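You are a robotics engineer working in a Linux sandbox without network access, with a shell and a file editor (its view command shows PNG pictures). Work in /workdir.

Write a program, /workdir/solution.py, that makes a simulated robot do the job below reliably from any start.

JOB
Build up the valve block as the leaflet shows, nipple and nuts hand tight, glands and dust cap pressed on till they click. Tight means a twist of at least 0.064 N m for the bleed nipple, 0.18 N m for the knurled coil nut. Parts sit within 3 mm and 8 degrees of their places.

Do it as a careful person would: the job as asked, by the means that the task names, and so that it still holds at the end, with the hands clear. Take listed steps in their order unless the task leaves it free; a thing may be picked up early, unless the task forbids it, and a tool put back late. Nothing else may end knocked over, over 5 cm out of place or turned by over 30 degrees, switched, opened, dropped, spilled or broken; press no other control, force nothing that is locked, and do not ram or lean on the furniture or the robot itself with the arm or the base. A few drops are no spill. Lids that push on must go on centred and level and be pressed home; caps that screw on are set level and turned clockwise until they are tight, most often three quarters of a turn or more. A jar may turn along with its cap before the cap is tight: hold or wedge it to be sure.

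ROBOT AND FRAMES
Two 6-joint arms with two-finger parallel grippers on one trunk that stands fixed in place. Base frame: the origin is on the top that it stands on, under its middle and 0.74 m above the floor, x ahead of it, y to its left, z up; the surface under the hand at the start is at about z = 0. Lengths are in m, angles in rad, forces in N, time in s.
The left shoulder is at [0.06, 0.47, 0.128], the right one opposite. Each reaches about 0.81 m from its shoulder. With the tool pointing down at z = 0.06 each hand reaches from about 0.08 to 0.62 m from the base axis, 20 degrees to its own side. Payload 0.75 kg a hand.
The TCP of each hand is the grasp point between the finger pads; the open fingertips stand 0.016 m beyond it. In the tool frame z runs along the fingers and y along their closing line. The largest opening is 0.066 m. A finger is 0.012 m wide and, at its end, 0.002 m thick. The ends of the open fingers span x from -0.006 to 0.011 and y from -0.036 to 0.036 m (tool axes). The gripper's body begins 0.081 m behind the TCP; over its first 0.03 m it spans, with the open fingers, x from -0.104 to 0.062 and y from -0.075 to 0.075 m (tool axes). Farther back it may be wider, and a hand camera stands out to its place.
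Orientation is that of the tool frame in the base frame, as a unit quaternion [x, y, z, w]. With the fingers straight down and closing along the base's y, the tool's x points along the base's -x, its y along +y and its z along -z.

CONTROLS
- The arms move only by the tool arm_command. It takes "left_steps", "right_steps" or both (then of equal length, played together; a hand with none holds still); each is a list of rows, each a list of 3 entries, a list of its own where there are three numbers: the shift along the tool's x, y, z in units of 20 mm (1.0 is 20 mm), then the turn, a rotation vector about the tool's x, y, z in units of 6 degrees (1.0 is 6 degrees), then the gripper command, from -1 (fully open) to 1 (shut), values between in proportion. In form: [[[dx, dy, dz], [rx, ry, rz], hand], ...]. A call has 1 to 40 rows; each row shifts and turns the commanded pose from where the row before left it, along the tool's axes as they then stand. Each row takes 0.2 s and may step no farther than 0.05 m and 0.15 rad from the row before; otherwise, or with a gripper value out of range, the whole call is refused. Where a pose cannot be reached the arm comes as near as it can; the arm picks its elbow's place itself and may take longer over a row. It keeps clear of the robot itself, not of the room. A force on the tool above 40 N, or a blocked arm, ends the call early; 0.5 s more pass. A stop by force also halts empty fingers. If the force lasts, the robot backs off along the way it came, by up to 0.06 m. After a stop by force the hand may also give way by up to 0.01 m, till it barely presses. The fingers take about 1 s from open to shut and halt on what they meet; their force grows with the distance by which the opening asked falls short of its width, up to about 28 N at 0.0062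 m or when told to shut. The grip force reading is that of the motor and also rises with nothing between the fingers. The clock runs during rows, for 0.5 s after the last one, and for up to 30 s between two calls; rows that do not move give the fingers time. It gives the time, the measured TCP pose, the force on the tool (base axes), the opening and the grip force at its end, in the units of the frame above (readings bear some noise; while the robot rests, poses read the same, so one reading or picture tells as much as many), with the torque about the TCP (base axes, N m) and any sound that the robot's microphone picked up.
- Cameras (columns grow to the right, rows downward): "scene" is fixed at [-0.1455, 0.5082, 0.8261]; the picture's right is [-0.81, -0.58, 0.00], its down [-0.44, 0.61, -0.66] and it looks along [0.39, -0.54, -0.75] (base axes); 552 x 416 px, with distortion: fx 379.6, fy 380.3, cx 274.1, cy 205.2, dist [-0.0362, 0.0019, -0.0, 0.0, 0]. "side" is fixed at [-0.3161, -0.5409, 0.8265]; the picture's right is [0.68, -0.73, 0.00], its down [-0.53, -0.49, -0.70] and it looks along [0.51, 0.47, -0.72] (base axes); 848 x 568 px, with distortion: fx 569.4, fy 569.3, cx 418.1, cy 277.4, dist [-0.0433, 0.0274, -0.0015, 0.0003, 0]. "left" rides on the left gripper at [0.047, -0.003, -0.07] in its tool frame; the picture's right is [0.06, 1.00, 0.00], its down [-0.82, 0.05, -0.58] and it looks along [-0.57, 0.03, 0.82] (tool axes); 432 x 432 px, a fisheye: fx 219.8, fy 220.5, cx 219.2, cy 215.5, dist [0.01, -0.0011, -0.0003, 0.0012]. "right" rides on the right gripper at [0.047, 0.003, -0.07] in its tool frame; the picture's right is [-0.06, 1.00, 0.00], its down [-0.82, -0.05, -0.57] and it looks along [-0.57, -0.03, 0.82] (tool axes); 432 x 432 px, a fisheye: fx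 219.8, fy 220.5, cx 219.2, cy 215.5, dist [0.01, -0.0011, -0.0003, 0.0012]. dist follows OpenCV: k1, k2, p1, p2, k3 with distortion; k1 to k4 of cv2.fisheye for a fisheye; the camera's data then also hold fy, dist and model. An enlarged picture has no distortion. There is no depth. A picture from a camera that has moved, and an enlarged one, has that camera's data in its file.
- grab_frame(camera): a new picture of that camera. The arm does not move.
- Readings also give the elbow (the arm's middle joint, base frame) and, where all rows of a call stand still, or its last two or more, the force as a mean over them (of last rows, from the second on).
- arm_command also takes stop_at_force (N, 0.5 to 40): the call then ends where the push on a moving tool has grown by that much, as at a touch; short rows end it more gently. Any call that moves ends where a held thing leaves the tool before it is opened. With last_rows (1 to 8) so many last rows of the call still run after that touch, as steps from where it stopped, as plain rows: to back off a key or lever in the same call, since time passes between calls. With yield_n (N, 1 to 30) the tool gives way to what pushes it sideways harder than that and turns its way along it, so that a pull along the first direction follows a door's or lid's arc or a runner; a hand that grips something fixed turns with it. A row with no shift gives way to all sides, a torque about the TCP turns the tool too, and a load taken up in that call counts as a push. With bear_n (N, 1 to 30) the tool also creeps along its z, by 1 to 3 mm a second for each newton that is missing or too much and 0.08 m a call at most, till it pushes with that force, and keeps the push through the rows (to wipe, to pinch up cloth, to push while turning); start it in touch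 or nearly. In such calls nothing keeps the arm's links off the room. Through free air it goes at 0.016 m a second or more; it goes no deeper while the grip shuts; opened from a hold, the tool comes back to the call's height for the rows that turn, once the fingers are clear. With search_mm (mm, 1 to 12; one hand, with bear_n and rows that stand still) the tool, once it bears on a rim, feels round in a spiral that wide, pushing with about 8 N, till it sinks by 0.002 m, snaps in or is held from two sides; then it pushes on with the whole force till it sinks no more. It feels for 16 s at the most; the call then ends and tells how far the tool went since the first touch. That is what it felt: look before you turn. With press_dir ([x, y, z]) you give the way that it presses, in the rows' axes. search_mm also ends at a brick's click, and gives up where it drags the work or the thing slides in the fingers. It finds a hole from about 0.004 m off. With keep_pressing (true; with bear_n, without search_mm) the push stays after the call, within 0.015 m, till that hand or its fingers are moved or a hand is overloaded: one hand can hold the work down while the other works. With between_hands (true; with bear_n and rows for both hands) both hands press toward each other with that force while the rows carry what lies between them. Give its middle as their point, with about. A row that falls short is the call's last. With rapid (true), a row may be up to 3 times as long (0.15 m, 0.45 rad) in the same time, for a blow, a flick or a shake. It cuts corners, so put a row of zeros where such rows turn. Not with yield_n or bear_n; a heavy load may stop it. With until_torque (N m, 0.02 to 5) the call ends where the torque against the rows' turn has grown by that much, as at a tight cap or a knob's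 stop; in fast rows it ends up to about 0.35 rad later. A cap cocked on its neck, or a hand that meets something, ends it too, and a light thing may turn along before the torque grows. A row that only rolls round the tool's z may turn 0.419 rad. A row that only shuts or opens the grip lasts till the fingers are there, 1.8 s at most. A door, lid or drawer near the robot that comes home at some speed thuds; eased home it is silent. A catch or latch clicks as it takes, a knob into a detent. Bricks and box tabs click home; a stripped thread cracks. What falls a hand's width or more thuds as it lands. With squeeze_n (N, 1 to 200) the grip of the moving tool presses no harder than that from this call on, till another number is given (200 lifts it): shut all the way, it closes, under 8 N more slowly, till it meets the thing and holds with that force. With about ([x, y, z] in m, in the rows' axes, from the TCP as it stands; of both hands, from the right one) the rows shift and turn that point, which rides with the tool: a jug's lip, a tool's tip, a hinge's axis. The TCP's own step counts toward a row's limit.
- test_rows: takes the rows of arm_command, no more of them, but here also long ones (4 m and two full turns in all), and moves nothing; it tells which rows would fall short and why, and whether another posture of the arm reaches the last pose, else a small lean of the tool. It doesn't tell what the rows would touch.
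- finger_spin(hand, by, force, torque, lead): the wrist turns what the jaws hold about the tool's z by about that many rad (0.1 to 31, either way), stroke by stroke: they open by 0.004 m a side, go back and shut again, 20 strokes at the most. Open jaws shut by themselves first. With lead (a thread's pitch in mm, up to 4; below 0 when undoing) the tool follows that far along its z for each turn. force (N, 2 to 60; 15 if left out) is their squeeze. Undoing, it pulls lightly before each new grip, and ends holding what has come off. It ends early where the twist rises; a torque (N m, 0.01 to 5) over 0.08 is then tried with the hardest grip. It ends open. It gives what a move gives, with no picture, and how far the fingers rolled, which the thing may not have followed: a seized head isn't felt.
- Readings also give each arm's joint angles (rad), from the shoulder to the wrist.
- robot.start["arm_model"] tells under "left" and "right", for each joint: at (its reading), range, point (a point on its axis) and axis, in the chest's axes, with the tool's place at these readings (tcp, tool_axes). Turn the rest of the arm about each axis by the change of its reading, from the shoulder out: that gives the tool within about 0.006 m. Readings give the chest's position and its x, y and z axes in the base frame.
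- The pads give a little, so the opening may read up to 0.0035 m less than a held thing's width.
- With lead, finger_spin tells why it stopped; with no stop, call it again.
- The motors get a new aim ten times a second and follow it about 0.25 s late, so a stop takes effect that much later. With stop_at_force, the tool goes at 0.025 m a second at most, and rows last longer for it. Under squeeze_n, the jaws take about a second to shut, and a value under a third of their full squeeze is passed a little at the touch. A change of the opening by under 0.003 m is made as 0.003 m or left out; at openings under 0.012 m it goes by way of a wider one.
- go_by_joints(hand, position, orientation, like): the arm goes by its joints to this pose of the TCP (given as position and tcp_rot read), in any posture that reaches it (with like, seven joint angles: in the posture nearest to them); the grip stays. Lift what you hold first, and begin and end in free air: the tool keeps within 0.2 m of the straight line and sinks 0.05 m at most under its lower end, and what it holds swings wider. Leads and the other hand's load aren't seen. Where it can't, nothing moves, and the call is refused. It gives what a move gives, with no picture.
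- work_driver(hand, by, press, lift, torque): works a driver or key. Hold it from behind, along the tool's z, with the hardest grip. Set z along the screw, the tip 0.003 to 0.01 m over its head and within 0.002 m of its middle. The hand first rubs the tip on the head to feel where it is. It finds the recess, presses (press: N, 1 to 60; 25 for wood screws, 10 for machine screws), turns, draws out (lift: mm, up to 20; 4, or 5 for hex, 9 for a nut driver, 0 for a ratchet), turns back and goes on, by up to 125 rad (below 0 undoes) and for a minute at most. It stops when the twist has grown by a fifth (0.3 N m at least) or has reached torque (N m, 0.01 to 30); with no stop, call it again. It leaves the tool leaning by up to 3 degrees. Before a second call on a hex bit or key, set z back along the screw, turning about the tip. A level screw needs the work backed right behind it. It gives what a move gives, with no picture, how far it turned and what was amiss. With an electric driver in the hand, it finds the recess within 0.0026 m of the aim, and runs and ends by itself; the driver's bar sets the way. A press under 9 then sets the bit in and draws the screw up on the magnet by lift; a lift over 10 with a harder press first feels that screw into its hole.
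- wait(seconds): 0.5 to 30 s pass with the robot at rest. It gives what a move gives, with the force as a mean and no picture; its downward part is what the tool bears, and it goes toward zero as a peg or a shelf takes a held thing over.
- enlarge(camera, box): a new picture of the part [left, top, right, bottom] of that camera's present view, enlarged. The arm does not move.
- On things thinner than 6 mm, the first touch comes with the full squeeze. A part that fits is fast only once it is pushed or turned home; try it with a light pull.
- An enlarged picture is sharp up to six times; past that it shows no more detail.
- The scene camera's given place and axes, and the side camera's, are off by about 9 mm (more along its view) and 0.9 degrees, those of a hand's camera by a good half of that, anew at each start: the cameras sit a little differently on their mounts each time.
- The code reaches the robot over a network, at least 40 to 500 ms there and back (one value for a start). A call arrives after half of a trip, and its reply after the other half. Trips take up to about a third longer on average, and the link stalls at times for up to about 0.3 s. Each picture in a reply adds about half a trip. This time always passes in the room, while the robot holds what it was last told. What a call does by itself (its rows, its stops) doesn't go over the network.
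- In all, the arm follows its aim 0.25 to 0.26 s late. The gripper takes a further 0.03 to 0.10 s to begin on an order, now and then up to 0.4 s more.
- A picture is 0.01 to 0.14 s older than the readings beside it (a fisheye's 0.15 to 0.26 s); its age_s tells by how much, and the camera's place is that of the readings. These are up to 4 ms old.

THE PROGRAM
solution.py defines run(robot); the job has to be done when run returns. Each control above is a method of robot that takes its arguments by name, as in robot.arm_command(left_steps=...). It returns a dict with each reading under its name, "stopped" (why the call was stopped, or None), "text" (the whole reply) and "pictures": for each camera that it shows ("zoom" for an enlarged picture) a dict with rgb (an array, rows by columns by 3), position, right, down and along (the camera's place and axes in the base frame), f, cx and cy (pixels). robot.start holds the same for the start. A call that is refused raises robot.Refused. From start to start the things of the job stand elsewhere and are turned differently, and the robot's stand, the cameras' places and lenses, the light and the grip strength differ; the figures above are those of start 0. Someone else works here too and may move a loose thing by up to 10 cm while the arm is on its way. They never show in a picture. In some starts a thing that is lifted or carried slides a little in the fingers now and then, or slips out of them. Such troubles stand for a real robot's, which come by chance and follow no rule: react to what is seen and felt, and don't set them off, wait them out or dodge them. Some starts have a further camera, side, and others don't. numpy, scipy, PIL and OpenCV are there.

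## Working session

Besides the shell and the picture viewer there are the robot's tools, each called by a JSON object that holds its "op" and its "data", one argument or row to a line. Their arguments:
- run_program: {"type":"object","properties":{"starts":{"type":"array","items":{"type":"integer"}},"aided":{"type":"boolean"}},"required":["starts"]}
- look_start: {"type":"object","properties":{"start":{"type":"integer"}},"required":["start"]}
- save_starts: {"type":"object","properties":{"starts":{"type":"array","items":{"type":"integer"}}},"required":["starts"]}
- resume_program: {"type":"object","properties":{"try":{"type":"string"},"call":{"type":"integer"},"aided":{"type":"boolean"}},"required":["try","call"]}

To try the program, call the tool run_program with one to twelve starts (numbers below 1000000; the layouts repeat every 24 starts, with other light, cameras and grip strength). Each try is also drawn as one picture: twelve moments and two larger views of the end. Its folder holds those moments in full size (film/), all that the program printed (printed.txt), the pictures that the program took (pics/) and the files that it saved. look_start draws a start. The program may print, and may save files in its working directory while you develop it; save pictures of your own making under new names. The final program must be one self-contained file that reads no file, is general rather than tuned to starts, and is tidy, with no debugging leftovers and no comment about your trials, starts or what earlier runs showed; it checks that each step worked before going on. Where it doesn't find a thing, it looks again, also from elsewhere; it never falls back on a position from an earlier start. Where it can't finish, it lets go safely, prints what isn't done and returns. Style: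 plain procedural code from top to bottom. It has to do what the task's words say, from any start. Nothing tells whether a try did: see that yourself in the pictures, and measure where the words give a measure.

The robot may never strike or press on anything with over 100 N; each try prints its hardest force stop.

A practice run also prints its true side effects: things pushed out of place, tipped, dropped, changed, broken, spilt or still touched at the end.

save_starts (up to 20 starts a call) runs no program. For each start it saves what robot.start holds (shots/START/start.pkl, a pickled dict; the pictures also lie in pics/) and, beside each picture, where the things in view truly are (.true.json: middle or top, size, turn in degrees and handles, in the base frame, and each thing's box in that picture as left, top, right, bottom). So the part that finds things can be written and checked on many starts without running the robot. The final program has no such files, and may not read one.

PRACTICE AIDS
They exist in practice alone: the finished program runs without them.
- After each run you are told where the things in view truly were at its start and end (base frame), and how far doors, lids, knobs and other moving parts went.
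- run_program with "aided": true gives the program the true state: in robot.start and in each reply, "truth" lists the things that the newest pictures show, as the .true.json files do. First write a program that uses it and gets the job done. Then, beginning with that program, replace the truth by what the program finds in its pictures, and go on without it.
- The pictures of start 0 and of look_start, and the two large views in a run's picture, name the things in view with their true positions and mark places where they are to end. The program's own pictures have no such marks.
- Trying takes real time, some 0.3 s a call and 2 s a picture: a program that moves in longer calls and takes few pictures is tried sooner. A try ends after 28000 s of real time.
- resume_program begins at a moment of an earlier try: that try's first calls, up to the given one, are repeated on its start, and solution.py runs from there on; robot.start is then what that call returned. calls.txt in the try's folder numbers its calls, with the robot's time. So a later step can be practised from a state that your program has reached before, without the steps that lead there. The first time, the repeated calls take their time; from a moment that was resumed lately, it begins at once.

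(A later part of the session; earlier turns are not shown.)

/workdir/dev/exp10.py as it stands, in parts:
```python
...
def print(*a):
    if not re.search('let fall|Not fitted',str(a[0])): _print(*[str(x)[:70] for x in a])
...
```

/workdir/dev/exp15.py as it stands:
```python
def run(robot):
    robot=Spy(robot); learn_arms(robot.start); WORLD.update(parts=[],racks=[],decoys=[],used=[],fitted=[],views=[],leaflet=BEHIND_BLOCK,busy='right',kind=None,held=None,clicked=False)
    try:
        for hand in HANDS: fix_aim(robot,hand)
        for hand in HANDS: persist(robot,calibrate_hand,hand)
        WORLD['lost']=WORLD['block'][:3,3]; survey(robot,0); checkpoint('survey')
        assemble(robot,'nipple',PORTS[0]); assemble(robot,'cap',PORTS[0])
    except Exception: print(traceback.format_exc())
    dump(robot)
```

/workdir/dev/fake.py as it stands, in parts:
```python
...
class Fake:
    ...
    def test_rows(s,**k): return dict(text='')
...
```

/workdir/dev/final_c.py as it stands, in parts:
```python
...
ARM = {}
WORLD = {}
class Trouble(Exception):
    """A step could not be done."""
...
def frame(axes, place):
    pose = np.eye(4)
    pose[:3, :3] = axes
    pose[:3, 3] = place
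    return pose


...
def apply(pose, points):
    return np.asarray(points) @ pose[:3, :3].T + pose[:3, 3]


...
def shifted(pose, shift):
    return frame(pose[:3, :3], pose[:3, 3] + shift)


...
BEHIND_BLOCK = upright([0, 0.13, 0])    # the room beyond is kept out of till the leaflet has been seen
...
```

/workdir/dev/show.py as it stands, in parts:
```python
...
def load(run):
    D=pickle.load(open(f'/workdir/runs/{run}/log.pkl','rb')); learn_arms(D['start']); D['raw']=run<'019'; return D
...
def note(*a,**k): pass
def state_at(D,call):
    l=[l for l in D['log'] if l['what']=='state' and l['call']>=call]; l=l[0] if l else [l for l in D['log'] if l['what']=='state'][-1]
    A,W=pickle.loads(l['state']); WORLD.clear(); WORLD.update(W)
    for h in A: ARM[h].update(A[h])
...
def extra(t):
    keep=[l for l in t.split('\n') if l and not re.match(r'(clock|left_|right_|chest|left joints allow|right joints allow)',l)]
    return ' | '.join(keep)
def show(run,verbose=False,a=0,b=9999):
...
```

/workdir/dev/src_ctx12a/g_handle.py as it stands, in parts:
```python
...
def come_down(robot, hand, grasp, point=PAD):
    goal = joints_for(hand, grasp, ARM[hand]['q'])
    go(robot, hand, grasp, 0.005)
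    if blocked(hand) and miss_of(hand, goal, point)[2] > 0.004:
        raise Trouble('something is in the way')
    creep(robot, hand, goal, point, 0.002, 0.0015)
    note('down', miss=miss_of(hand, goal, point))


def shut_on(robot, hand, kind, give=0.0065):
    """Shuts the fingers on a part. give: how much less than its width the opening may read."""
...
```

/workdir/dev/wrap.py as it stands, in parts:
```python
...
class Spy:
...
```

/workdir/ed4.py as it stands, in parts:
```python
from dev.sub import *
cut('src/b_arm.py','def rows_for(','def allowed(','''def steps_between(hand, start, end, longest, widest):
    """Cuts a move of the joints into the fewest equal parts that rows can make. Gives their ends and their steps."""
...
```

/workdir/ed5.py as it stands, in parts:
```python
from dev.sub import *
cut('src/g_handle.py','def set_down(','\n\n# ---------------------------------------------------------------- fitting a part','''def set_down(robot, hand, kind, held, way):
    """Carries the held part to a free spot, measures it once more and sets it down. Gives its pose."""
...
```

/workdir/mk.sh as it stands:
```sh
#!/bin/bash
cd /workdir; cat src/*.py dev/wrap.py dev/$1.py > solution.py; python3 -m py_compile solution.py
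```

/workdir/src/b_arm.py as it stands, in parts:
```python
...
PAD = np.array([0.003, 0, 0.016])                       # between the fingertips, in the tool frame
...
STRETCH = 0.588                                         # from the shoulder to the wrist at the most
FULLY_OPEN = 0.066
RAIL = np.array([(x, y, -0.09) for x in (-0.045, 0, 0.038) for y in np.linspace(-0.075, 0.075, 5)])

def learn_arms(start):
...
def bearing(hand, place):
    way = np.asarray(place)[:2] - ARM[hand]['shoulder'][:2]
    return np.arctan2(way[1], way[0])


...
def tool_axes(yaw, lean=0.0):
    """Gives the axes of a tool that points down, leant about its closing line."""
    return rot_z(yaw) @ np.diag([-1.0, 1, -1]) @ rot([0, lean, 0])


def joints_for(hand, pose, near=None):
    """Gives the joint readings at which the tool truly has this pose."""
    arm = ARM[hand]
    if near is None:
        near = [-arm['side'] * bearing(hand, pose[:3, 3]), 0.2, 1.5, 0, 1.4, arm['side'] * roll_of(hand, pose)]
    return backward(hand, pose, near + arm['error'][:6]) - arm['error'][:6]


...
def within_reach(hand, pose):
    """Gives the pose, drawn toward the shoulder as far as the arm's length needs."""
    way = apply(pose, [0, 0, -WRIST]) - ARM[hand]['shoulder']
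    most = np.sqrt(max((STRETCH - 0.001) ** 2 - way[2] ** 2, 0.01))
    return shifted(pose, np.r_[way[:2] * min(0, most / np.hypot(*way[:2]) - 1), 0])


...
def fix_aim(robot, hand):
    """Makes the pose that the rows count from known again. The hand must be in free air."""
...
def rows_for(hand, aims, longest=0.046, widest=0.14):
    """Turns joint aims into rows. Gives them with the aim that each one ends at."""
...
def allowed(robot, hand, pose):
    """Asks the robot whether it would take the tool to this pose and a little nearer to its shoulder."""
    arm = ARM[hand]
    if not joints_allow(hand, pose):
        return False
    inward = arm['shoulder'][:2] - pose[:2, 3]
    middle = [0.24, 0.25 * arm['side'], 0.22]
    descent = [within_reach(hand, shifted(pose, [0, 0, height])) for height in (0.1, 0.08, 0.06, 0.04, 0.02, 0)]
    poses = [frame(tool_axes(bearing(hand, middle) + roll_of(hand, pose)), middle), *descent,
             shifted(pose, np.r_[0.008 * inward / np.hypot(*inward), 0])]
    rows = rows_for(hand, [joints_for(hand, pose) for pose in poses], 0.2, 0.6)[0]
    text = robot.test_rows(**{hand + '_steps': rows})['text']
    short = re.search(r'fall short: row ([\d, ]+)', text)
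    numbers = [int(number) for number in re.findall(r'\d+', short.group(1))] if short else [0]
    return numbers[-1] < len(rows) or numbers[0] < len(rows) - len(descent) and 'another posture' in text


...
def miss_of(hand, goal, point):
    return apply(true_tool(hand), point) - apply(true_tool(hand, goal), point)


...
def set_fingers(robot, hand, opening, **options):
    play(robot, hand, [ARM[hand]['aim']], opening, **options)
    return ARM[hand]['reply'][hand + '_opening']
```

{"op": "run_program", "data": {
  "starts": [21,45],
  "aided": true
}}

```text
start 21: the program ran to its end; ended at 1542 s after 942 calls; force stops 0; side effects: none; picture: runs/035_start21/film.png
truly, at the start (base frame, m): piston middle [0.256, -0.106, 0.025], turned 80.0 degrees; piston middle [0.325, -0.21, 0.025], turned 88.0 degrees; valve plunger middle [-0.011, -0.252, 0.035], turned 61.0 degrees; coil seal middle [0.021, 0.189, 0.033], turned 95.0 degrees; solenoid coil middle [0.141, 0.1, 0.02], turned 109.0 degrees; valve plunger middle [0.009, -0.217, 0.035], turned 61.0 degrees; coil seal middle [0.017, 0.245, 0.033], turned 95.0 degrees; solenoid coil middle [0.193, 0.18, 0.02], turned 110.0 degrees; valve plunger middle [0.029, -0.183, 0.035], turned 61.0 degrees; coil seal middle [0.012, 0.301, 0.033], turned 95.0 degrees; solenoid coil middle [0.123, 0.302, 0.02], turned 107.0 degrees; piston gland middle [0.243, -0.211, 0.009], turned 92.0 degrees; piston gland middle [0.127, -0.247, 0.009], turned 69.0 degrees; bleed nipple middle [0.048, -0.148, 0.037], turned 61.0 degrees; dust cap middle [0.151, -0.39, 0.008], turned 103.0 degrees; knurled coil nut middle [0.328, 0.115, 0.011], turned 95.0 degrees
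truly, at the end (base frame, m): piston middle [0.256, -0.106, 0.025], turned 80.0 degrees; piston middle [0.325, -0.21, 0.025], turned 88.0 degrees; valve plunger middle [-0.011, -0.252, 0.035], turned 61.0 degrees; coil seal middle [0.021, 0.189, 0.033], turned 95.0 degrees; solenoid coil middle [0.141, 0.1, 0.02], turned 109.0 degrees; valve plunger middle [0.009, -0.217, 0.035], turned 61.0 degrees; coil seal middle [0.017, 0.245, 0.033], turned 95.0 degrees; solenoid coil middle [0.193, 0.18, 0.02], turned 110.0 degrees; valve plunger middle [0.029, -0.183, 0.035], turned 61.0 degrees; coil seal middle [0.012, 0.301, 0.033], turned 95.0 degrees; solenoid coil middle [0.123, 0.302, 0.02], turned 107.0 degrees; piston gland middle [0.243, -0.211, 0.009], turned 92.0 degrees; piston gland middle [0.127, -0.247, 0.009], turned 69.0 degrees; bleed nipple middle [0.15, 0.021, 0.057], turned 60.0 degrees; dust cap middle [0.151, -0.39, 0.008], turned 103.0 degrees; knurled coil nut middle [0.328, 0.115, 0.011], turned 95.0 degrees
cap: the fingers missed it
cap: the fingers missed it
cap: it is out of reach
cap: it is out of reach
cap: it is out of reach
cap: it is out of reach
cap: the fingers missed it
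cap: the fingers missed it
cap: the fingers missed it
cap: it is out of reach
Traceback (most recent call last):
  File "solution.py", line 2285, in run
    assemble(robot,'nipple',PORTS[0]); assemble(robot,'cap',PORTS[0])
                                       ~~~~~~~~^^^^^^^^^^^^^^^^^^^^^^
  File "solution.py", line 2185, in assemble
    raise Trouble('the %s could not be fitted' % kind)
<run_path>.Trouble: the cap could not be fitted

start 45: the program ran to its end; ended at 1103 s after 816 calls; force stops 0; side effects: none; picture: runs/035_start45/film.png
truly, at the start (base frame, m): piston middle [0.256, -0.106, 0.025], turned 80.0 degrees; piston middle [0.325, -0.21, 0.025], turned 88.0 degrees; valve plunger middle [-0.011, -0.252, 0.035], turned 61.0 degrees; coil seal middle [0.021, 0.189, 0.033], turned 95.0 degrees; solenoid coil middle [0.141, 0.1, 0.02], turned 109.0 degrees; valve plunger middle [0.009, -0.217, 0.035], turned 61.0 degrees; coil seal middle [0.017, 0.245, 0.033], turned 95.0 degrees; solenoid coil middle [0.193, 0.18, 0.02], turned 110.0 degrees; valve plunger middle [0.029, -0.183, 0.035], turned 61.0 degrees; coil seal middle [0.012, 0.301, 0.033], turned 95.0 degrees; solenoid coil middle [0.123, 0.302, 0.02], turned 107.0 degrees; piston gland middle [0.243, -0.211, 0.009], turned 92.0 degrees; piston gland middle [0.127, -0.247, 0.009], turned 69.0 degrees; bleed nipple middle [0.048, -0.148, 0.037], turned 61.0 degrees; dust cap middle [0.151, -0.39, 0.008], turned 103.0 degrees; knurled coil nut middle [0.328, 0.115, 0.011], turned 95.0 degrees
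truly, at the end (base frame, m): piston middle [0.256, -0.106, 0.025], turned 80.0 degrees; piston middle [0.325, -0.21, 0.025], turned 88.0 degrees; valve plunger middle [-0.011, -0.252, 0.035], turned 61.0 degrees; coil seal middle [0.021, 0.189, 0.033], turned 95.0 degrees; solenoid coil middle [0.141, 0.1, 0.02], turned 109.0 degrees; valve plunger middle [0.009, -0.217, 0.035], turned 61.0 degrees; coil seal middle [0.017, 0.245, 0.033], turned 95.0 degrees; solenoid coil middle [0.193, 0.18, 0.02], turned 110.0 degrees; valve plunger middle [0.029, -0.183, 0.035], turned 61.0 degrees; coil seal middle [0.012, 0.301, 0.033], turned 95.0 degrees; solenoid coil middle [0.123, 0.302, 0.02], turned 107.0 degrees; piston gland middle [0.243, -0.211, 0.009], turned 92.0 degrees; piston gland middle [0.127, -0.247, 0.009], turned 69.0 degrees; bleed nipple middle [0.15, 0.021, 0.057], turned 61.0 degrees; dust cap middle [0.151, -0.39, 0.008], turned 103.0 degrees; knurled coil nut middle [0.328, 0.115, 0.011], turned 95.0 degrees
cap: it is out of reach
cap: it is out of reach
cap: it is out of reach
cap: it is out of reach
cap: it is out of reach
cap: it is out of reach
cap: it is out of reach
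cap: it is out of reach
cap: it is out of reach
cap: it is out of reach
Traceback (most recent call last):
  File "solution.py", line 2285, in run
    assemble(robot,'nipple',PORTS[0]); assemble(robot,'cap',PORTS[0])
                                       ~~~~~~~~^^^^^^^^^^^^^^^^^^^^^^
  File "solution.py", line 2185, in assemble
    raise Trouble('the %s could not be fitted' % kind)
<run_path>.Trouble: the cap could not be fitted
```

```bash
cd /workdir; cp dev/final_c.py solution.py; python3 - <<'E'
import sys; sys.path.insert(0,'/workdir/dev')
from show import *
for run in ('035_start21','035_start45'):
    D=load(run); L=D['log']; c0=[l['call'] for l in L if l['what']=='state' and l['tag']=='nipple'][0]; tr=[l['call'] for l in L if l['what']=='trouble']; print(run,c0,tr)
    state_at(D,c0); print(ARM['right']['error'][:6]*1000,[p['pose'][:3,3]*1000 for p in WORLD['parts'] if p['kind']=='cap'])
    if run.endswith('21'): show(run,True,c0,tr[0])
    else:
        for l in L:
            if l['what']=='call' and c0<l['call']<=tr[0] and l['name']=='test_rows': print(l['call'],l['args'],l['out']['text'][:230])
E
```

```text
035_start21 213 [253, 328, 392, 454, 516, 579, 652, 729, 804, 868]
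[16.3 -3.5 -3.2 -8.4 13.6 59.4] [array([ 147.5, -389. ,    0. ])]
213 block share=0.88 change=[-0.3  0.6  0.1 -0.1  0.1 -0.1]
213 seen kind=nipple place=(0.056, -0.025) share=0.77 colour=1.00 match=1.00 local=[ 56.  -25.   41.3   0.    0.  -29.5]
213 --- nipple
217 plan kind=cap take=[ 153.7 -382.8   19.3   61.  -147.3   11.7] held=[ 1.   0.  21.1] cost=2.25 put=[ 149.6   26.6   81.6   41.1 -153.4    7.9]
218 510 arm [20] [ 162.  -380.9  141.6] [-1.5  1.   3.2] -0.01 27.8 0 
219 512 go_  [ 161.6 -381.2  141.2] [4.2 2.7 1. ] -0.01 27.8 0 
220 look kind=cap pose=[ 149.1 -388.7   -0.8    0.    -0.     0.4] share=0.89
242 plan kind=cap take=[ 159.  -378.7   15.6   50.8 -122.6   23.3] held=[-2.6  0.  20.9] cost=28.90 put=[ 269.3 -366.8   17.3   35.2 -131.5   14.5] spot=[ 257.7 -373.5]
243 528 arm [16] [ 156.6 -382.7   92.7] [1.9 1.  3.4] 0.06 27.8 0 right hand out of reach, approached as far as the arm can: row 13 (row 13: the arm would meet the robot's body; short by 0.016 m and 0.0 rad)
243 refused name=go_by_joints args={'hand': 'right', 'position': [0.15447446078431198, -0.38467392863941835, 0.09353197249748339], 'orientation': [-0.3657705170548388, 0.8304799447774095, -0.14289688054242308, -0.3950891946221655], 'like': [0.75, 0.014, 0.0, 2.311, -0.01, 1.686, -0.077]} text=it found no way there; nothing moved
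244 530 arm [14] [ 156.4 -382.8   92.4] [1.6 0.2 3. ] 0.02 27.8 0 right hand out of reach, approached as far as the arm can: row 1 (row 1: the arm would meet the robot's body; short by 0.033 m and 0.017 rad)
244 refused name=go_by_joints args={'hand': 'right', 'position': [0.15432278722196413, -0.38475511354276776, 0.09324862541750653], 'orientation': [-0.3656302360670522, 0.8301093795796151, -0.1431338448735576, -0.39591116536315385], 'like': [0.75, 0.016, 0.0, 2.311, -0.01, 1.686, -0.077]} text=it found no way there; nothing moved
245 532 arm [14] [ 156.2 -383.    92.3] [ 0.7 -0.6  1.7] 0.03 27.8 0 right hand out of reach, approached as far as the arm can: row 1 (row 1: the arm would meet the robot's body; short by 0.031 m and 0.017 rad)
245 refused name=go_by_joints args={'hand': 'right', 'position': [0.15416023581700156, -0.3849301123541951, 0.09306590623735544], 'orientation': [-0.36562762689762784, 0.830021472851585, -0.14331071747790175, -0.396033876468243], 'like': [0.75, 0.016, 0.0, 2.311, -0.01, 1.684, -0.077]} text=it found no way there; nothing moved
246 there kind=cap shift=[-0.5 -0.2] bare=0.01
247 535 arm [17] [ 156.  -383.3   92. ] [-0.7 -1.1  2.3] 0.00 27.8 0 right hand out of reach, approached as far as the arm can: row 1 (row 1: the arm would meet the robot's body; short by 0.007 m and 0.017 rad)
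247 refused name=go_by_joints args={'hand': 'right', 'position': [0.15388599980988338, -0.38524643765708416, 0.09278260731955819], 'orientation': [-0.36578310614401205, 0.8294967696423963, -0.1436671810524095, -0.3968596345068645], 'like': [0.75, 0.017, 0.0, 2.313, -0.01, 1.684, -0.077]} text=it found no way there; nothing moved
248 537 arm [4] [ 156.  -383.3   91.9] [-1.8 -1.6  2.6] -0.01 27.8 0 right hand out of reach, approached as far as the arm can: row 1 (row 1: the arm would meet the robot's body; short by 0.029 m and 0.0 rad)
248 refused name=go_by_joints args={'hand': 'right', 'position': [0.1538847834091847, -0.3852474456684988, 0.09271687091656228], 'orientation': [-0.36578166876483936, 0.8294919730685923, -0.1436698536915745, -0.3968700171978532], 'like': [0.75, 0.017, 0.0, 2.313, -0.01, 1.684, -0.077]} text=it found no way there; nothing moved
249 538 arm [4] [ 156.  -383.3   91.8] [ 0.2 -0.3  2.2] 0.01 27.8 0 right hand out of reach, approached as far as the arm can: row 1 (row 1: the arm would meet the robot's body; short by 0.027 m and 0.0 rad)
249 refused name=go_by_joints args={'hand': 'right', 'position': [0.15388355401834514, -0.3852484655923484, 0.09265113843149786], 'orientation': [-0.36578023089875916, 0.8294871762512108, -0.14367252630654276, -0.39688040050264384], 'like': [0.75, 0.017, 0.0, 2.313, -0.01, 1.684, -0.077]} text=it found no way there; nothing moved
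250 540 arm [4] [ 156.  -383.3   91.7] [-0.8 -1.3  1.3] 0.06 27.8 0 right hand out of reach, approached as far as the arm can: row 1 (row 1: the arm would meet the robot's body; short by 0.027 m and 0.0 rad)
250 refused name=go_by_joints args={'hand': 'right', 'position': [0.1539120678219975, -0.38522290262631176, 0.09239447011889072], 'orientation': [-0.36575305775137346, 0.8294167527591817, -0.14372559540937038, -0.39703337921660575], 'like': [0.75, 0.019, 0.0, 2.313, -0.01, 1.682, -0.077]} text=it found no way there; nothing moved
251 542 arm [4] [ 156.  -383.3   91.6] [ 0.5 -1.3  1.6] -0.01 27.8 0 right hand out of reach, approached as far as the arm can: row 1 (row 1: the arm would meet the robot's body; short by 0.027 m and 0.0 rad)
251 refused name=go_by_joints args={'hand': 'right', 'position': [0.15391087732957598, -0.3852238868372257, 0.09232875044512152], 'orientation': [-0.36575162911597453, 0.829411979473602, -0.14372824868866413, -0.3970437062006917], 'like': [0.75, 0.019, 0.0, 2.313, -0.01, 1.682, -0.077]} text=it found no way there; nothing moved
251 down miss=[-3.7 -4.7 78.9]
252 545 arm [1, 12] [ 155.9 -383.3   91.5] [ 0.4 -0.1  0.3] 0.02 0.0 0 
253 546 arm [1] [ 155.9 -383.4   91.5] [0.9 0.5 0.7] 0.01 26.1 0 
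253 trouble kind=cap why=the fingers missed it
253 --- trouble
035_start45 192 [219, 281, 343, 407, 469, 532, 594, 658, 720, 782]
[ 13.    2.2 -10.9  -8.9  15.7  49.1] [array([ 148.6, -388.6,    0. ])]
193 {'right_steps': 10} every row is in reach
194 {'right_steps': 10} every row is in reach
198 {'right_steps': 8} right hand would fall short: row 4, 5, 6, 7, 8 (row 4: the arm would meet the robot's body; short by 0.022 m and 0.0 rad; no clear posture reaches the last pose from here; it does with the tool turned by [-0.384, 0.367, 0.017] rad
199 {'right_steps': 9} right hand would fall short: row 4, 5, 6, 7, 8, 9 (row 4: the arm would meet the robot's body; short by 0.004 m and 0.0 rad; no clear posture reaches the last pose from here)
200 {'right_steps': 8} right hand would fall short: row 4, 5, 6, 7, 8 (row 4: the arm would meet the robot's body; short by 0.021 m and 0.0 rad; no clear posture reaches the last pose from here; it does with the tool turned by [-0.192, 0.175, 0.0] rad a
201 {'right_steps': 8} right hand would fall short: row 4, 5, 6, 7, 8 (row 4: the arm would meet the robot's body; short by 0.022 m and 0.0 rad; no clear posture reaches the last pose from here; it does with the tool turned by [-0.279, 0.454, 0.017] rad
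202 {'right_steps': 8} right hand would fall short: row 4, 5, 6, 7, 8 (row 4: the arm would meet the robot's body; short by 0.022 m and 0.0 rad; no clear posture reaches the last pose from here)
203 {'right_steps': 8} right hand would fall short: row 3, 4, 5, 6, 7, 8 (row 3: the arm would meet the robot's body; short by 0.004 m and 0.0 rad; no clear posture reaches the last pose from here)
204 {'right_steps': 8} right hand would fall short: row 3, 4, 5, 6, 7, 8 (row 3: the arm would meet the robot's body; short by 0.004 m and 0.0 rad; no clear posture reaches the last pose from here)
205 {'right_steps': 8} right hand would fall short: row 4, 5, 6, 7, 8 (row 4: the arm would meet the robot's body; short by 0.02 m and 0.0 rad; another posture of the arm reaches the last pose)
206 {'right_steps': 9} right hand would fall short: row 5, 6, 7, 8, 9 (row 5: the arm would meet the robot's body; short by 0.018 m and 0.0 rad; another posture of the arm reaches the last pose)
207 {'right_steps': 8} right hand would fall short: row 4, 5, 6, 7, 8 (row 4: the arm would meet the robot's body; short by 0.022 m and 0.0 rad; no clear posture reaches the last pose from here; it does with the tool turned by [-0.14, 0.227, 0.0] rad ab
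208 {'right_steps': 9} right hand would fall short: row 5, 6, 7, 8, 9 (row 5: the arm would meet the robot's body; short by 0.021 m and 0.0 rad; no clear posture reaches the last pose from here; it does with the tool turned by [-0.192, -0.122, 0.14] rad
209 {'right_steps': 9} right hand would fall short: row 5, 6, 7, 8, 9 (row 5: the arm would meet the robot's body; short by 0.017 m and 0.0 rad; another posture of the arm reaches the last pose)
210 {'right_steps': 9} right hand would fall short: row 5, 6, 7, 8, 9 (row 5: the arm would meet the robot's body; short by 0.02 m and 0.0 rad; another posture of the arm reaches the last pose)
211 {'right_steps': 12} right hand would fall short: row 8, 9, 10, 11, 12 (row 8: the arm would meet the robot's body; short by 0.022 m and 0.0 rad; no clear posture reaches the last pose from here)
212 {'right_steps': 9} right hand would fall short: row 5, 6, 7, 8, 9 (row 5: the arm would meet the robot's body; short by 0.016 m and 0.0 rad; another posture of the arm reaches the last pose)
213 {'right_steps': 9} right hand would fall short: row 5, 6, 7, 8, 9 (row 5: the arm would meet the robot's body; short by 0.02 m and 0.0 rad; another posture of the arm reaches the last pose)
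214 {'right_steps': 13} right hand would fall short: row 8, 9, 10, 11, 12, 13 (row 8: the arm would meet the robot's body; short by 0.005 m and 0.0 rad; no clear posture reaches the last pose from here)
215 {'right_steps': 13} right hand would fall short: row 8, 9, 10, 11, 12, 13 (row 8: the arm would meet the robot's body; short by 0.005 m and 0.0 rad; no clear posture reaches the last pose from here)
216 {'right_steps': 13} right hand would fall short: row 8, 9, 10, 11, 12, 13 (row 8: the arm would meet the robot's body; short by 0.005 m and 0.0 rad; no clear posture reaches the last pose from here)
217 {'right_steps': 13} right hand would fall short: row 8, 9, 10, 11, 12, 13 (row 8: the arm would meet the robot's body; short by 0.006 m and 0.0 rad; no clear posture reaches the last pose from here)
218 {'right_steps': 9} right hand would fall short: row 5, 6, 7, 8, 9 (row 5: the arm would meet the robot's body; short by 0.016 m and 0.0 rad; another posture of the arm reaches the last pose)
219 {'right_steps': 9} right hand would fall short: row 5, 6, 7, 8, 9 (row 5: the arm would meet the robot's body; short by 0.02 m and 0.0 rad; another posture of the arm reaches the last pose)
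```

```bash
cd /workdir; cat > dev/exp13.py <<'E'
def probe(robot,hand,b,z,lean,roll=0):
    arm=ARM[hand]; middle=[0.24,0.25*arm['side'],0.22]; u=np.array([np.cos(b),np.sin(b),0]); axes=tool_axes(b+roll,lean)
    def at(r,z): return frame(axes,np.r_[arm['shoulder'][:2],z]+r*u-axes@PAD)
    poses=[frame(tool_axes(bearing(hand,middle)+roll),middle),at(.22,.15),at(.22,z),at(.19,z),at(.17,z)]
    n=len(rows_for(hand,[joints_for(hand,p) for p in poses],.2,.6)[0]); RS=np.arange(.15,.085,-.002)
    rows=rows_for(hand,[joints_for(hand,p) for p in poses+[at(r,z) for r in RS]],.2,.6)[0][:40]
    text=robot.test_rows(**{hand+'_steps':rows})['text']
    short=re.search(r'fall short: row ([\d, ]+)',text); nums=[int(x) for x in re.findall(r'\d+',short.group(1))] if short else []
    nums=[k for k in nums if k>=n]
    return 0 if not nums else 999 if nums[0]==n else int(round(RS[nums[0]-n-1]*1000))
def run(robot):
    robot=Spy(robot); learn_arms(robot.start); WORLD.update(parts=[],racks=[],fitted=[],views=[],clicked=False,leaflet=BEHIND_BLOCK)
    hand='right'; fix_aim(robot,hand); Z=(.002,.012,.025,.04,.06,.08,.1,.13,.16); print(Z)
    for gap,b,leans in ((.013,41,(0,.25,.38,.5,.7)),(.027,41,(.38,.6)),(.013,85,(.38,)),(.013,0,(.38,)),(.05,41,(.38,))):
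        set_fingers(robot,hand,gap)
        for lean in leans: print(gap,b,lean,[probe(robot,hand,np.radians(b),z,lean) for z in Z])
E
./mk.sh exp13
```

```text
(no output)
```

{"op": "run_program", "data": {
  "starts": [21],
  "aided": true
}}

```text
start 21: the program ran to its end; ended at 61 s after 96 calls; force stops 0; side effects: none; picture: runs/036_start21/film.png
truly, at the start (base frame, m): piston middle [0.256, -0.106, 0.025], turned 80.0 degrees; piston middle [0.325, -0.21, 0.025], turned 88.0 degrees; valve plunger middle [-0.011, -0.252, 0.035], turned 61.0 degrees; coil seal middle [0.021, 0.189, 0.033], turned 95.0 degrees; solenoid coil middle [0.141, 0.1, 0.02], turned 109.0 degrees; valve plunger middle [0.009, -0.217, 0.035], turned 61.0 degrees; coil seal middle [0.017, 0.245, 0.033], turned 95.0 degrees; solenoid coil middle [0.193, 0.18, 0.02], turned 110.0 degrees; valve plunger middle [0.029, -0.183, 0.035], turned 61.0 degrees; coil seal middle [0.012, 0.301, 0.033], turned 95.0 degrees; solenoid coil middle [0.123, 0.302, 0.02], turned 107.0 degrees; piston gland middle [0.243, -0.211, 0.009], turned 92.0 degrees; piston gland middle [0.127, -0.247, 0.009], turned 69.0 degrees; bleed nipple middle [0.048, -0.148, 0.037], turned 61.0 degrees; dust cap middle [0.151, -0.39, 0.008], turned 103.0 degrees; knurled coil nut middle [0.328, 0.115, 0.011], turned 95.0 degrees
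truly, at the end (base frame, m): piston middle [0.256, -0.106, 0.025], turned 80.0 degrees; piston middle [0.325, -0.21, 0.025], turned 88.0 degrees; valve plunger middle [-0.011, -0.252, 0.035], turned 61.0 degrees; coil seal middle [0.021, 0.189, 0.033], turned 95.0 degrees; solenoid coil middle [0.141, 0.1, 0.02], turned 109.0 degrees; valve plunger middle [0.009, -0.217, 0.035], turned 61.0 degrees; coil seal middle [0.017, 0.245, 0.033], turned 95.0 degrees; solenoid coil middle [0.193, 0.18, 0.02], turned 110.0 degrees; valve plunger middle [0.029, -0.183, 0.035], turned 61.0 degrees; coil seal middle [0.012, 0.301, 0.033], turned 95.0 degrees; solenoid coil middle [0.123, 0.302, 0.02], turned 107.0 degrees; piston gland middle [0.243, -0.211, 0.009], turned 92.0 degrees; piston gland middle [0.127, -0.247, 0.009], turned 69.0 degrees; bleed nipple middle [0.048, -0.148, 0.037], turned 61.0 degrees; dust cap middle [0.151, -0.39, 0.008], turned 103.0 degrees; knurled coil nut middle [0.328, 0.115, 0.011], turned 95.0 degrees
(0.002, 0.012, 0.025, 0.04, 0.06, 0.08, 0.1, 0.13, 0.16)
0.013 41 0 [138, 138, 132, 126, 124, 120, 0, 0, 0]
0.013 41 0.25 [120, 120, 118, 120, 118, 118, 0, 0, 0]
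0.013 41 0.38 [114, 114, 118, 120, 120, 118, 0, 0, 0]
0.013 41 0.5 [110, 112, 116, 120, 120, 120, 0, 0, 0]
0.013 41 0.7 [102, 108, 114, 118, 118, 116, 0, 0, 0]
0.027 41 0.38 [112, 114, 116, 120, 118, 118, 0, 0, 0]
0.027 41 0.6 [106, 110, 116, 118, 118, 116, 0, 0, 0]
0.013 85 0.38 [106, 108, 108, 110, 110, 110, 0, 0, 0]
0.013 0 0.38 [108, 110, 112, 112, 112, 112, 0, 0, 0]
0.05 41 0.38 [110, 112, 114, 116, 118, 116, 0, 0, 0]
```

```bash
cd /workdir; cp dev/final_c.py solution.py
```

```text
(no output)
```

```bash
cd /workdir; python3 - <<'E'
import sys; sys.path.insert(0,'/workdir')
from dev.sub import *
sub('src/b_arm.py','''    """Gives the pose, drawn toward the shoulder as far as the arm's length needs."""
''','''    """Gives the pose, set off from the arm's own base or drawn toward it as far as the arm's length needs."""
    tips = (apply(pose, PAD) - ARM[hand]['shoulder'])[:2]
    pose = shifted(pose, np.r_[tips * max(0, BASE_ROOM / np.hypot(*tips) - 1), 0])
''',"""FULLY_OPEN = 0.066
""","""BASE_ROOM = 0.14                                        # from the shoulder's axis to fingertips on their way
FULLY_OPEN = 0.066
""","for height in (0.1, 0.08, 0.06, 0.04, 0.02, 0)]","for height in (0.1, 0.08, 0.06, 0.04, 0.02)] + [pose]")
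sub('src/g_handle.py',"""    note('down', miss=miss_of(hand, goal, point))
""","""    note('down', miss=miss_of(hand, goal, point))
    if np.linalg.norm(miss_of(hand, goal, point)) > 0.01:
        raise Trouble('the hand could not get there')
""")
E
grep -n "within_reach" src/*.py | cut -c1-150; python3 - <<'E'
import sys,glob; sys.path.insert(0,'/workdir/dev')
from show import *
M=[]
for r in ('026_start147','026_start149','026_start150','026_start154','028_start149','028_start150','023_start122','023_start125','025_start171','025_start195'):
    M+=[np.linalg.norm(l['miss'])*1000 for l in load(r)['log'] if l['what']=='down']
print(len(M),np.sort(M)[-12:])
E
sed -i "s/^    try:$/    globals()['ATTEMPTS']=3\n    try:/" dev/exp15.py; ./mk.sh exp15
```

```text
src/b_arm.py:107:def within_reach(hand, pose):
src/b_arm.py:203:    descent = [within_reach(hand, shifted(pose, [0, 0, height])) for height in (0.1, 0.08, 0.06, 0.04, 0.02)] + [pose]
src/d_room.py:96:        go(robot, hand, within_reach(hand, shifted(true_tool(hand), [0, 0, 0.02])))
src/d_room.py:102:        return within_reach(hand, shifted(pose, [0, 0, max(0, CARRY + hanging - apply(pose, points)[:, 2].min())]))
src/d_room.py:141:        pose = within_reach(hand, wanted)
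src/e_block.py:90:            pose = within_reach(hand, frame(axes, middle + axes @ [-0.02, 0, -0.115] + [outward, 0, outward / 3]))
src/g_handle.py:218:    above = within_reach(hand, shifted(grasp, [0, 0, top + 0.008 - apply(grasp, PAD)[2]]))
src/g_handle.py:247:    go(robot, hand, within_reach(hand, shifted(true_tool(hand), [0, 0, by])), pace)
src/g_handle.py:340:    travel(robot, hand, within_reach(hand, goal), max(depth, 0))
src/g_handle.py:355:    above = within_reach(hand, shifted(goal, [0, 0, 0.015]))
src/g_handle.py:496:        go(robot, hand, within_reach(hand, pose_for(held, hover + [0, 0, 0.004], yaw)), 0.005)
292 [2.  2.  2.1 2.2 2.2 2.3 2.3 2.3 2.4 2.4 2.5 3.3]
```

{"op": "run_program", "data": {
  "starts": [45,69],
  "aided": true
}}

```text
start 45: the program ran to its end; ended at 530 s after 282 calls; force stops 0; side effects: none; picture: runs/037_start45/film.png
truly, at the start (base frame, m): piston middle [0.256, -0.106, 0.025], turned 80.0 degrees; piston middle [0.325, -0.21, 0.025], turned 88.0 degrees; valve plunger middle [-0.011, -0.252, 0.035], turned 61.0 degrees; coil seal middle [0.021, 0.189, 0.033], turned 95.0 degrees; solenoid coil middle [0.141, 0.1, 0.02], turned 109.0 degrees; valve plunger middle [0.009, -0.217, 0.035], turned 61.0 degrees; coil seal middle [0.017, 0.245, 0.033], turned 95.0 degrees; solenoid coil middle [0.193, 0.18, 0.02], turned 110.0 degrees; valve plunger middle [0.029, -0.183, 0.035], turned 61.0 degrees; coil seal middle [0.012, 0.301, 0.033], turned 95.0 degrees; solenoid coil middle [0.123, 0.302, 0.02], turned 107.0 degrees; piston gland middle [0.243, -0.211, 0.009], turned 92.0 degrees; piston gland middle [0.127, -0.247, 0.009], turned 69.0 degrees; bleed nipple middle [0.048, -0.148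, 0.037], turned 61.0 degrees; dust cap middle [0.151, -0.39, 0.008], turned 103.0 degrees; knurled coil nut middle [0.328, 0.115, 0.011], turned 95.0 degrees
truly, at the end (base frame, m): piston middle [0.256, -0.106, 0.025], turned 80.0 degrees; piston middle [0.325, -0.21, 0.025], turned 88.0 degrees; valve plunger middle [-0.011, -0.253, 0.035], turned 60.0 degrees; coil seal middle [0.021, 0.189, 0.033], turned 95.0 degrees; solenoid coil middle [0.141, 0.1, 0.02], turned 109.0 degrees; valve plunger middle [0.009, -0.218, 0.035], turned 60.0 degrees; coil seal middle [0.017, 0.245, 0.033], turned 95.0 degrees; solenoid coil middle [0.193, 0.18, 0.02], turned 110.0 degrees; valve plunger middle [0.029, -0.183, 0.035], turned 60.0 degrees; coil seal middle [0.012, 0.301, 0.033], turned 95.0 degrees; solenoid coil middle [0.123, 0.302, 0.02], turned 107.0 degrees; piston gland middle [0.243, -0.211, 0.009], turned 92.0 degrees; piston gland middle [0.127, -0.247, 0.009], turned 69.0 degrees; bleed nipple middle [0.15, 0.021, 0.057], turned 60.0 degrees; dust cap middle [0.15, 0.021, 0.07], turned 139.0 degrees; knurled coil nut middle [0.328, 0.115, 0.011], turned 95.0 degrees

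start 69: the program ran to its end; ended at 507 s after 283 calls; force stops 0; side effects: none; picture: runs/037_start69/film.png
truly, at the start (base frame, m): piston middle [0.256, -0.106, 0.025], turned 80.0 degrees; piston middle [0.325, -0.21, 0.025], turned 88.0 degrees; valve plunger middle [-0.011, -0.252, 0.035], turned 61.0 degrees; coil seal middle [0.021, 0.189, 0.033], turned 95.0 degrees; solenoid coil middle [0.141, 0.1, 0.02], turned 109.0 degrees; valve plunger middle [0.009, -0.217, 0.035], turned 61.0 degrees; coil seal middle [0.017, 0.245, 0.033], turned 95.0 degrees; solenoid coil middle [0.193, 0.181, 0.02], turned 110.0 degrees; valve plunger middle [0.029, -0.183, 0.035], turned 61.0 degrees; coil seal middle [0.012, 0.301, 0.033], turned 95.0 degrees; solenoid coil middle [0.123, 0.302, 0.02], turned 107.0 degrees; piston gland middle [0.243, -0.211, 0.009], turned 92.0 degrees; piston gland middle [0.127, -0.247, 0.009], turned 69.0 degrees; bleed nipple middle [0.048, -0.148, 0.037], turned 61.0 degrees; dust cap middle [0.152, -0.39, 0.008], turned 103.0 degrees; knurled coil nut middle [0.328, 0.115, 0.011], turned 95.0 degrees
truly, at the end (base frame, m): piston middle [0.256, -0.106, 0.025], turned 80.0 degrees; piston middle [0.325, -0.21, 0.025], turned 88.0 degrees; valve plunger middle [-0.011, -0.252, 0.035], turned 61.0 degrees; coil seal middle [0.021, 0.189, 0.033], turned 95.0 degrees; solenoid coil middle [0.141, 0.1, 0.02], turned 109.0 degrees; valve plunger middle [0.009, -0.217, 0.035], turned 61.0 degrees; coil seal middle [0.017, 0.245, 0.033], turned 95.0 degrees; solenoid coil middle [0.193, 0.181, 0.02], turned 110.0 degrees; valve plunger middle [0.029, -0.183, 0.035], turned 61.0 degrees; coil seal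 middle [0.012, 0.301, 0.033], turned 95.0 degrees; solenoid coil middle [0.123, 0.302, 0.02], turned 107.0 degrees; piston gland middle [0.243, -0.211, 0.009], turned 92.0 degrees; piston gland middle [0.127, -0.247, 0.009], turned 69.0 degrees; bleed nipple middle [0.15, 0.021, 0.057], turned 60.0 degrees; dust cap middle [0.15, 0.021, 0.07], turned 106.0 degrees; knurled coil nut middle [0.328, 0.115, 0.011], turned 95.0 degrees
```

```bash
cd /workdir; cp dev/final_c.py solution.py; ls -d runs/03[6-9]*
```

```text
runs/036_start21
runs/037_start45
runs/037_start69
```

```bash
cd /workdir; python3 - <<'E'
import sys; sys.path.insert(0,'/workdir/dev')
from show import *
for run in ('037_start45','037_start69'):
    D=load(run); L=D['log']; c0=[l['call'] for l in L if l['what']=='state' and l['tag']=='nipple'][0]; state_at(D,c0); print(run,ARM['right']['error'][:6]*1000)
    for l in L:
        if l['call']<c0: continue
        if l['what']=='plan': print(l['call'],'plan cost %.1f lean %.2f'%(l['cost'],np.arcsin(l['take'][2,0])),'spot' in l)
        if l['what']=='call' and l['name']!='test_rows' and extra(l['out']['text']) and l['name']!='enlarge': print(l['call'],extra(l['out']['text'])[:150])
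        if l['what'] in('refused','trouble'): print(l['call'],l['what'])
        if l['what']=='down': print(l['call'],'down',l['miss']*1000)
E
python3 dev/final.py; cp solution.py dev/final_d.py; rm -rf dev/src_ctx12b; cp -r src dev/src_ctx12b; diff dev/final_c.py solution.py
```

```text
037_start45 [ 14.9   1.6 -10.2  -7.4  14.6  53. ]
220 plan cost 2.3 lean 0.38 False
233 plan cost 14.0 lean 0.50 True
236 down [-0.1 -0.3  0.3]
242 down [-0.8 -0.   0.5]
254 plan cost 0.1 lean 0.00 False
259 plan cost 0.1 lean 0.00 False
262 down [0.7 0.9 0.9]
276 heard: snap
037_start69 [17.5  4.4 -9.8 -8.6 15.4 60.4]
211 plan cost 1.6 lean 0.25 False
224 plan cost 14.0 lean 0.50 True
229 down [-0.7 -0.4 -0.6]
237 down [ 0.1 -0.4 -0.1]
249 plan cost 0.1 lean 0.00 False
254 plan cost 0.1 lean 0.00 False
261 down [-0.7  0.1  0.6]
277 heard: snap
2212 lines
150a151
> BASE_ROOM = 0.14                                        # from the shoulder's axis to fingertips on their way
248c249,251
<     """Gives the pose, drawn toward the shoulder as far as the arm's length needs."""
---
>     """Gives the pose, set off from the arm's own base or drawn toward it as far as the arm's length needs."""
>     tips = (apply(pose, PAD) - ARM[hand]['shoulder'])[:2]
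>     pose = shifted(pose, np.r_[tips * max(0, BASE_ROOM / np.hypot(*tips) - 1), 0])
341,342c344,345
<     poses = [frame(tool_axes(bearing(hand, middle) + roll_of(hand, pose)), middle),
<              within_reach(hand, shifted(pose, [0, 0, 0.1])),
---
>     descent = [within_reach(hand, shifted(pose, [0, 0, height])) for height in (0.1, 0.08, 0.06, 0.04, 0.02)] + [pose]
>     poses = [frame(tool_axes(bearing(hand, middle) + roll_of(hand, pose)), middle), *descent,
348c351
<     return numbers[-1] < len(rows) or numbers[0] < len(rows) - 1 and 'another posture' in text
---
>     return numbers[-1] < len(rows) or numbers[0] < len(rows) - len(descent) and 'another posture' in text
1648a1652,1653
>     if np.linalg.norm(miss_of(hand, goal, point)) > 0.01:
>         raise Trouble('the hand could not get there')
```

{"op": "run_program", "data": {
  "starts": [22,23,261,281]
}}

```text
start 22: the program ran to its end; ended at 1663 s after 988 calls; force stops 0; side effects: none; picture: runs/038_start22/film.png
truly, at the start (base frame, m): piston middle [0.012, 0.102, 0.025], turned -109.0 degrees; piston middle [0.006, 0.164, 0.025], turned -73.0 degrees; valve plunger middle [0.221, 0.334, 0.035], turned -88.0 degrees; coil seal middle [0.322, -0.214, 0.033], turned -100.0 degrees; solenoid coil middle [0.051, -0.089, 0.02], turned -134.0 degrees; valve plunger middle [0.222, 0.294, 0.035], turned -88.0 degrees; coil seal middle [0.313, -0.269, 0.033], turned -100.0 degrees; solenoid coil middle [0.179, -0.198, 0.02], turned -93.0 degrees; valve plunger middle [0.224, 0.254, 0.035], turned -88.0 degrees; coil seal middle [0.303, -0.324, 0.033], turned -100.0 degrees; solenoid coil middle [0.127, -0.29, 0.02], turned -48.0 degrees; piston gland middle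 [0.108, 0.137, 0.009], turned -53.0 degrees; piston gland middle [0.066, 0.21, 0.009], turned -74.0 degrees; bleed nipple middle [0.225, 0.214, 0.037], turned -88.0 degrees; dust cap middle [0.147, 0.333, 0.008], turned -77.0 degrees; knurled coil nut middle [0.02, -0.171, 0.011], turned -100.0 degrees
truly, at the end (base frame, m): piston middle [0.15, -0.013, 0.043], turned -140.0 degrees; piston middle [0.15, 0.041, 0.043], turned -11.0 degrees; valve plunger middle [0.2, -0.073, 0.089], turned -113.0 degrees; coil seal middle [0.2, -0.015, 0.052], turned -175.0 degrees; solenoid coil middle [0.205, -0.073, 0.075], turned -90.0 degrees; valve plunger middle [0.2, -0.015, 0.089], turned -100.0 degrees; coil seal middle [0.2, -0.073, 0.052], turned -88.0 degrees; solenoid coil middle [0.205, 0.043, 0.075], turned -90.0 degrees; valve plunger middle [0.2, 0.043, 0.089], turned -100.0 degrees; coil seal middle [0.2, 0.043, 0.052], turned -118.0 degrees; solenoid coil middle [0.205, -0.015, 0.075], turned -90.0 degrees; piston gland middle [0.15, -0.013, 0.052], turned -26.0 degrees; piston gland middle [0.15, 0.041, 0.052], turned -103.0 degrees; bleed nipple middle [0.15, -0.071, 0.057], turned 179.0 degrees; dust cap middle [0.15, -0.071, 0.07], turned -63.0 degrees; knurled coil nut middle [0.2, 0.043, 0.106], turned 85.0 degrees
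All parts are fitted.

start 23: the program ran to its end; ended at 1966 s after 1051 calls; force stops 0; side effects: none; picture: runs/038_start23/film.png
truly, at the start (base frame, m): piston middle [0.101, 0.167, 0.025], turned -88.0 degrees; piston middle [-0.02, 0.175, 0.025], turned -106.0 degrees; valve plunger middle [0.328, 0.236, 0.035], turned -100.0 degrees; coil seal middle [0.296, -0.18, 0.033], turned -95.0 degrees; solenoid coil middle [0.1, -0.101, 0.02], turned -103.0 degrees; valve plunger middle [0.321, 0.197, 0.035], turned -100.0 degrees; coil seal middle [0.29, -0.236, 0.033], turned -95.0 degrees; solenoid coil middle [0.172, -0.182, 0.02], turned -89.0 degrees; valve plunger middle [0.314, 0.157, 0.035], turned -100.0 degrees; coil seal middle [0.285, -0.291, 0.033], turned -95.0 degrees; solenoid coil middle [0.194, -0.302, 0.02], turned -74.0 degrees; piston gland middle [0.221, 0.149, 0.009], turned -109.0 degrees; piston gland middle [0.243, 0.237, 0.009], turned -88.0 degrees; bleed nipple middle [0.307, 0.118, 0.037], turned -100.0 degrees; dust cap middle [0.122, 0.311, 0.008], turned -81.0 degrees; knurled coil nut middle [-0.03, -0.155, 0.011], turned -91.0 degrees
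truly, at the end (base frame, m): piston middle [0.15, -0.013, 0.043], turned -89.0 degrees; piston middle [0.15, 0.041, 0.043], turned -2.0 degrees; valve plunger middle [0.2, 0.043, 0.089], turned -130.0 degrees; coil seal middle [0.2, 0.043, 0.052], turned -114.0 degrees; solenoid coil middle [0.205, -0.073, 0.075], turned -90.0 degrees; valve plunger middle [0.2, -0.015, 0.089], turned -115.0 degrees; coil seal middle [0.2, -0.015, 0.052], turned -157.0 degrees; solenoid coil middle [0.206, -0.015, 0.075], turned -91.0 degrees; valve plunger middle [0.2, -0.073, 0.089], turned -131.0 degrees; coil seal middle [0.201, -0.073, 0.052], turned -64.0 degrees; solenoid coil middle [0.205, 0.042, 0.075], turned -92.0 degrees; piston gland middle [0.15, -0.013, 0.052], turned -123.0 degrees; piston gland middle [0.15, 0.041, 0.052], turned 151.0 degrees; bleed nipple middle [0.15, -0.071, 0.057], turned 180.0 degrees; dust cap middle [0.15, -0.071, 0.07], turned -59.0 degrees; knurled coil nut middle [0.2, -0.015, 0.106], turned 65.0 degrees
cap: it has been moved
All parts are fitted.

start 261: the program ran to its end; ended at 2181 s after 1182 calls; force stops 0; side effects: none; picture: runs/038_start261/film.png
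truly, at the start (base frame, m): piston middle [0.256, -0.106, 0.025], turned 80.0 degrees; piston middle [0.325, -0.21, 0.025], turned 88.0 degrees; valve plunger middle [-0.011, -0.252, 0.035], turned 61.0 degrees; coil seal middle [0.021, 0.189, 0.033], turned 95.0 degrees; solenoid coil middle [0.141, 0.1, 0.02], turned 109.0 degrees; valve plunger middle [0.009, -0.217, 0.035], turned 61.0 degrees; coil seal middle [0.017, 0.245, 0.033], turned 95.0 degrees; solenoid coil middle [0.193, 0.18, 0.02], turned 110.0 degrees; valve plunger middle [0.029, -0.183, 0.035], turned 61.0 degrees; coil seal middle [0.012, 0.301, 0.033], turned 95.0 degrees; solenoid coil middle [0.123, 0.302, 0.02], turned 107.0 degrees; piston gland middle [0.243, -0.211, 0.009], turned 92.0 degrees; piston gland middle [0.127, -0.247, 0.009], turned 69.0 degrees; bleed nipple middle [0.048, -0.148, 0.037], turned 61.0 degrees; dust cap middle [0.151, -0.39, 0.008], turned 103.0 degrees; knurled coil nut middle [0.328, 0.115, 0.011], turned 95.0 degrees
truly, at the end (base frame, m): piston middle [0.15, -0.037, 0.043], turned 95.0 degrees; piston middle [0.15, -0.092, 0.043], turned 104.0 degrees; valve plunger middle [0.1, 0.023, 0.089], turned 49.0 degrees; coil seal middle [0.1, -0.035, 0.052], turned -177.0 degrees; solenoid coil middle [0.095, -0.034, 0.075], turned 87.0 degrees; valve plunger middle [0.1, -0.035, 0.089], turned 45.0 degrees; coil seal middle [0.1, 0.023, 0.052], turned 121.0 degrees; solenoid coil middle [0.095, -0.094, 0.075], turned 89.0 degrees; valve plunger middle [0.1, -0.093, 0.089], turned 62.0 degrees; coil seal middle [0.1, -0.093, 0.052], turned 140.0 degrees; solenoid coil middle [0.096, 0.023, 0.075], turned 88.0 degrees; piston gland middle [0.15,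 -0.091, 0.052], turned 120.0 degrees; piston gland middle [0.15, -0.037, 0.052], turned 66.0 degrees; bleed nipple middle [0.15, 0.021, 0.057], turned 60.0 degrees; dust cap middle [0.15, 0.021, 0.07], turned 138.0 degrees; knurled coil nut middle [0.1, 0.023, 0.106], turned -114.0 degrees
gland: it has been moved
All parts are fitted.

start 281: the program ran to its end; ended at 1832 s after 961 calls; force stops 0; side effects: none; picture: runs/038_start281/film.png
truly, at the start (base frame, m): piston middle [0.288, -0.148, 0.025], turned 96.0 degrees; piston middle [0.203, -0.106, 0.025], turned 84.0 degrees; valve plunger middle [0.043, -0.218, 0.035], turned 107.0 degrees; coil seal middle [0.062, 0.205, 0.033], turned 107.0 degrees; solenoid coil middle [0.023, 0.122, 0.02], turned 45.0 degrees; valve plunger middle [0.031, -0.18, 0.035], turned 107.0 degrees; coil seal middle [0.046, 0.259, 0.033], turned 107.0 degrees; solenoid coil middle [0.163, 0.216, 0.02], turned 76.0 degrees; valve plunger middle [0.02, -0.141, 0.035], turned 107.0 degrees; coil seal middle [0.029, 0.312, 0.033], turned 107.0 degrees; solenoid coil middle [0.188, 0.341, 0.02], turned 86.0 degrees; piston gland middle [0.211, -0.181, 0.009], turned 69.0 degrees; piston gland middle [0.155, -0.286, 0.009], turned 123.0 degrees; bleed nipple middle [0.008, -0.103, 0.037], turned 107.0 degrees; dust cap middle [0.094, -0.308, 0.008], turned 122.0 degrees; knurled coil nut middle [0.223, 0.115, 0.011], turned 121.0 degrees
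truly, at the end (base frame, m): piston middle [0.15, -0.041, 0.043], turned 96.0 degrees; piston middle [0.15, 0.013, 0.043], turned 129.0 degrees; valve plunger middle [0.1, -0.043, 0.089], turned 94.0 degrees; coil seal middle [0.1, 0.073, 0.052], turned 107.0 degrees; solenoid coil middle [0.095, 0.073, 0.075], turned 91.0 degrees; valve plunger middle [0.1, 0.015, 0.089], turned 94.0 degrees; coil seal middle [0.1, -0.043, 0.052], turned 60.0 degrees; solenoid coil middle [0.095, -0.044, 0.075], turned 92.0 degrees; valve plunger middle [0.1, 0.073, 0.089], turned 110.0 degrees; coil seal middle [0.1, 0.015, 0.052], turned -166.0 degrees; solenoid coil middle [0.096, 0.015, 0.075], turned 90.0 degrees; piston gland middle [0.15, -0.041, 0.052], turned 86.0 degrees; piston gland middle [0.15, 0.013, 0.052], turned 121.0 degrees; bleed nipple middle [0.15, 0.071, 0.057], turned 179.0 degrees; dust cap middle [0.15, 0.071, 0.07], turned 75.0 degrees; knurled coil nut middle [0.1, 0.073, 0.106], turned -99.0 degrees
All parts are fitted.
```

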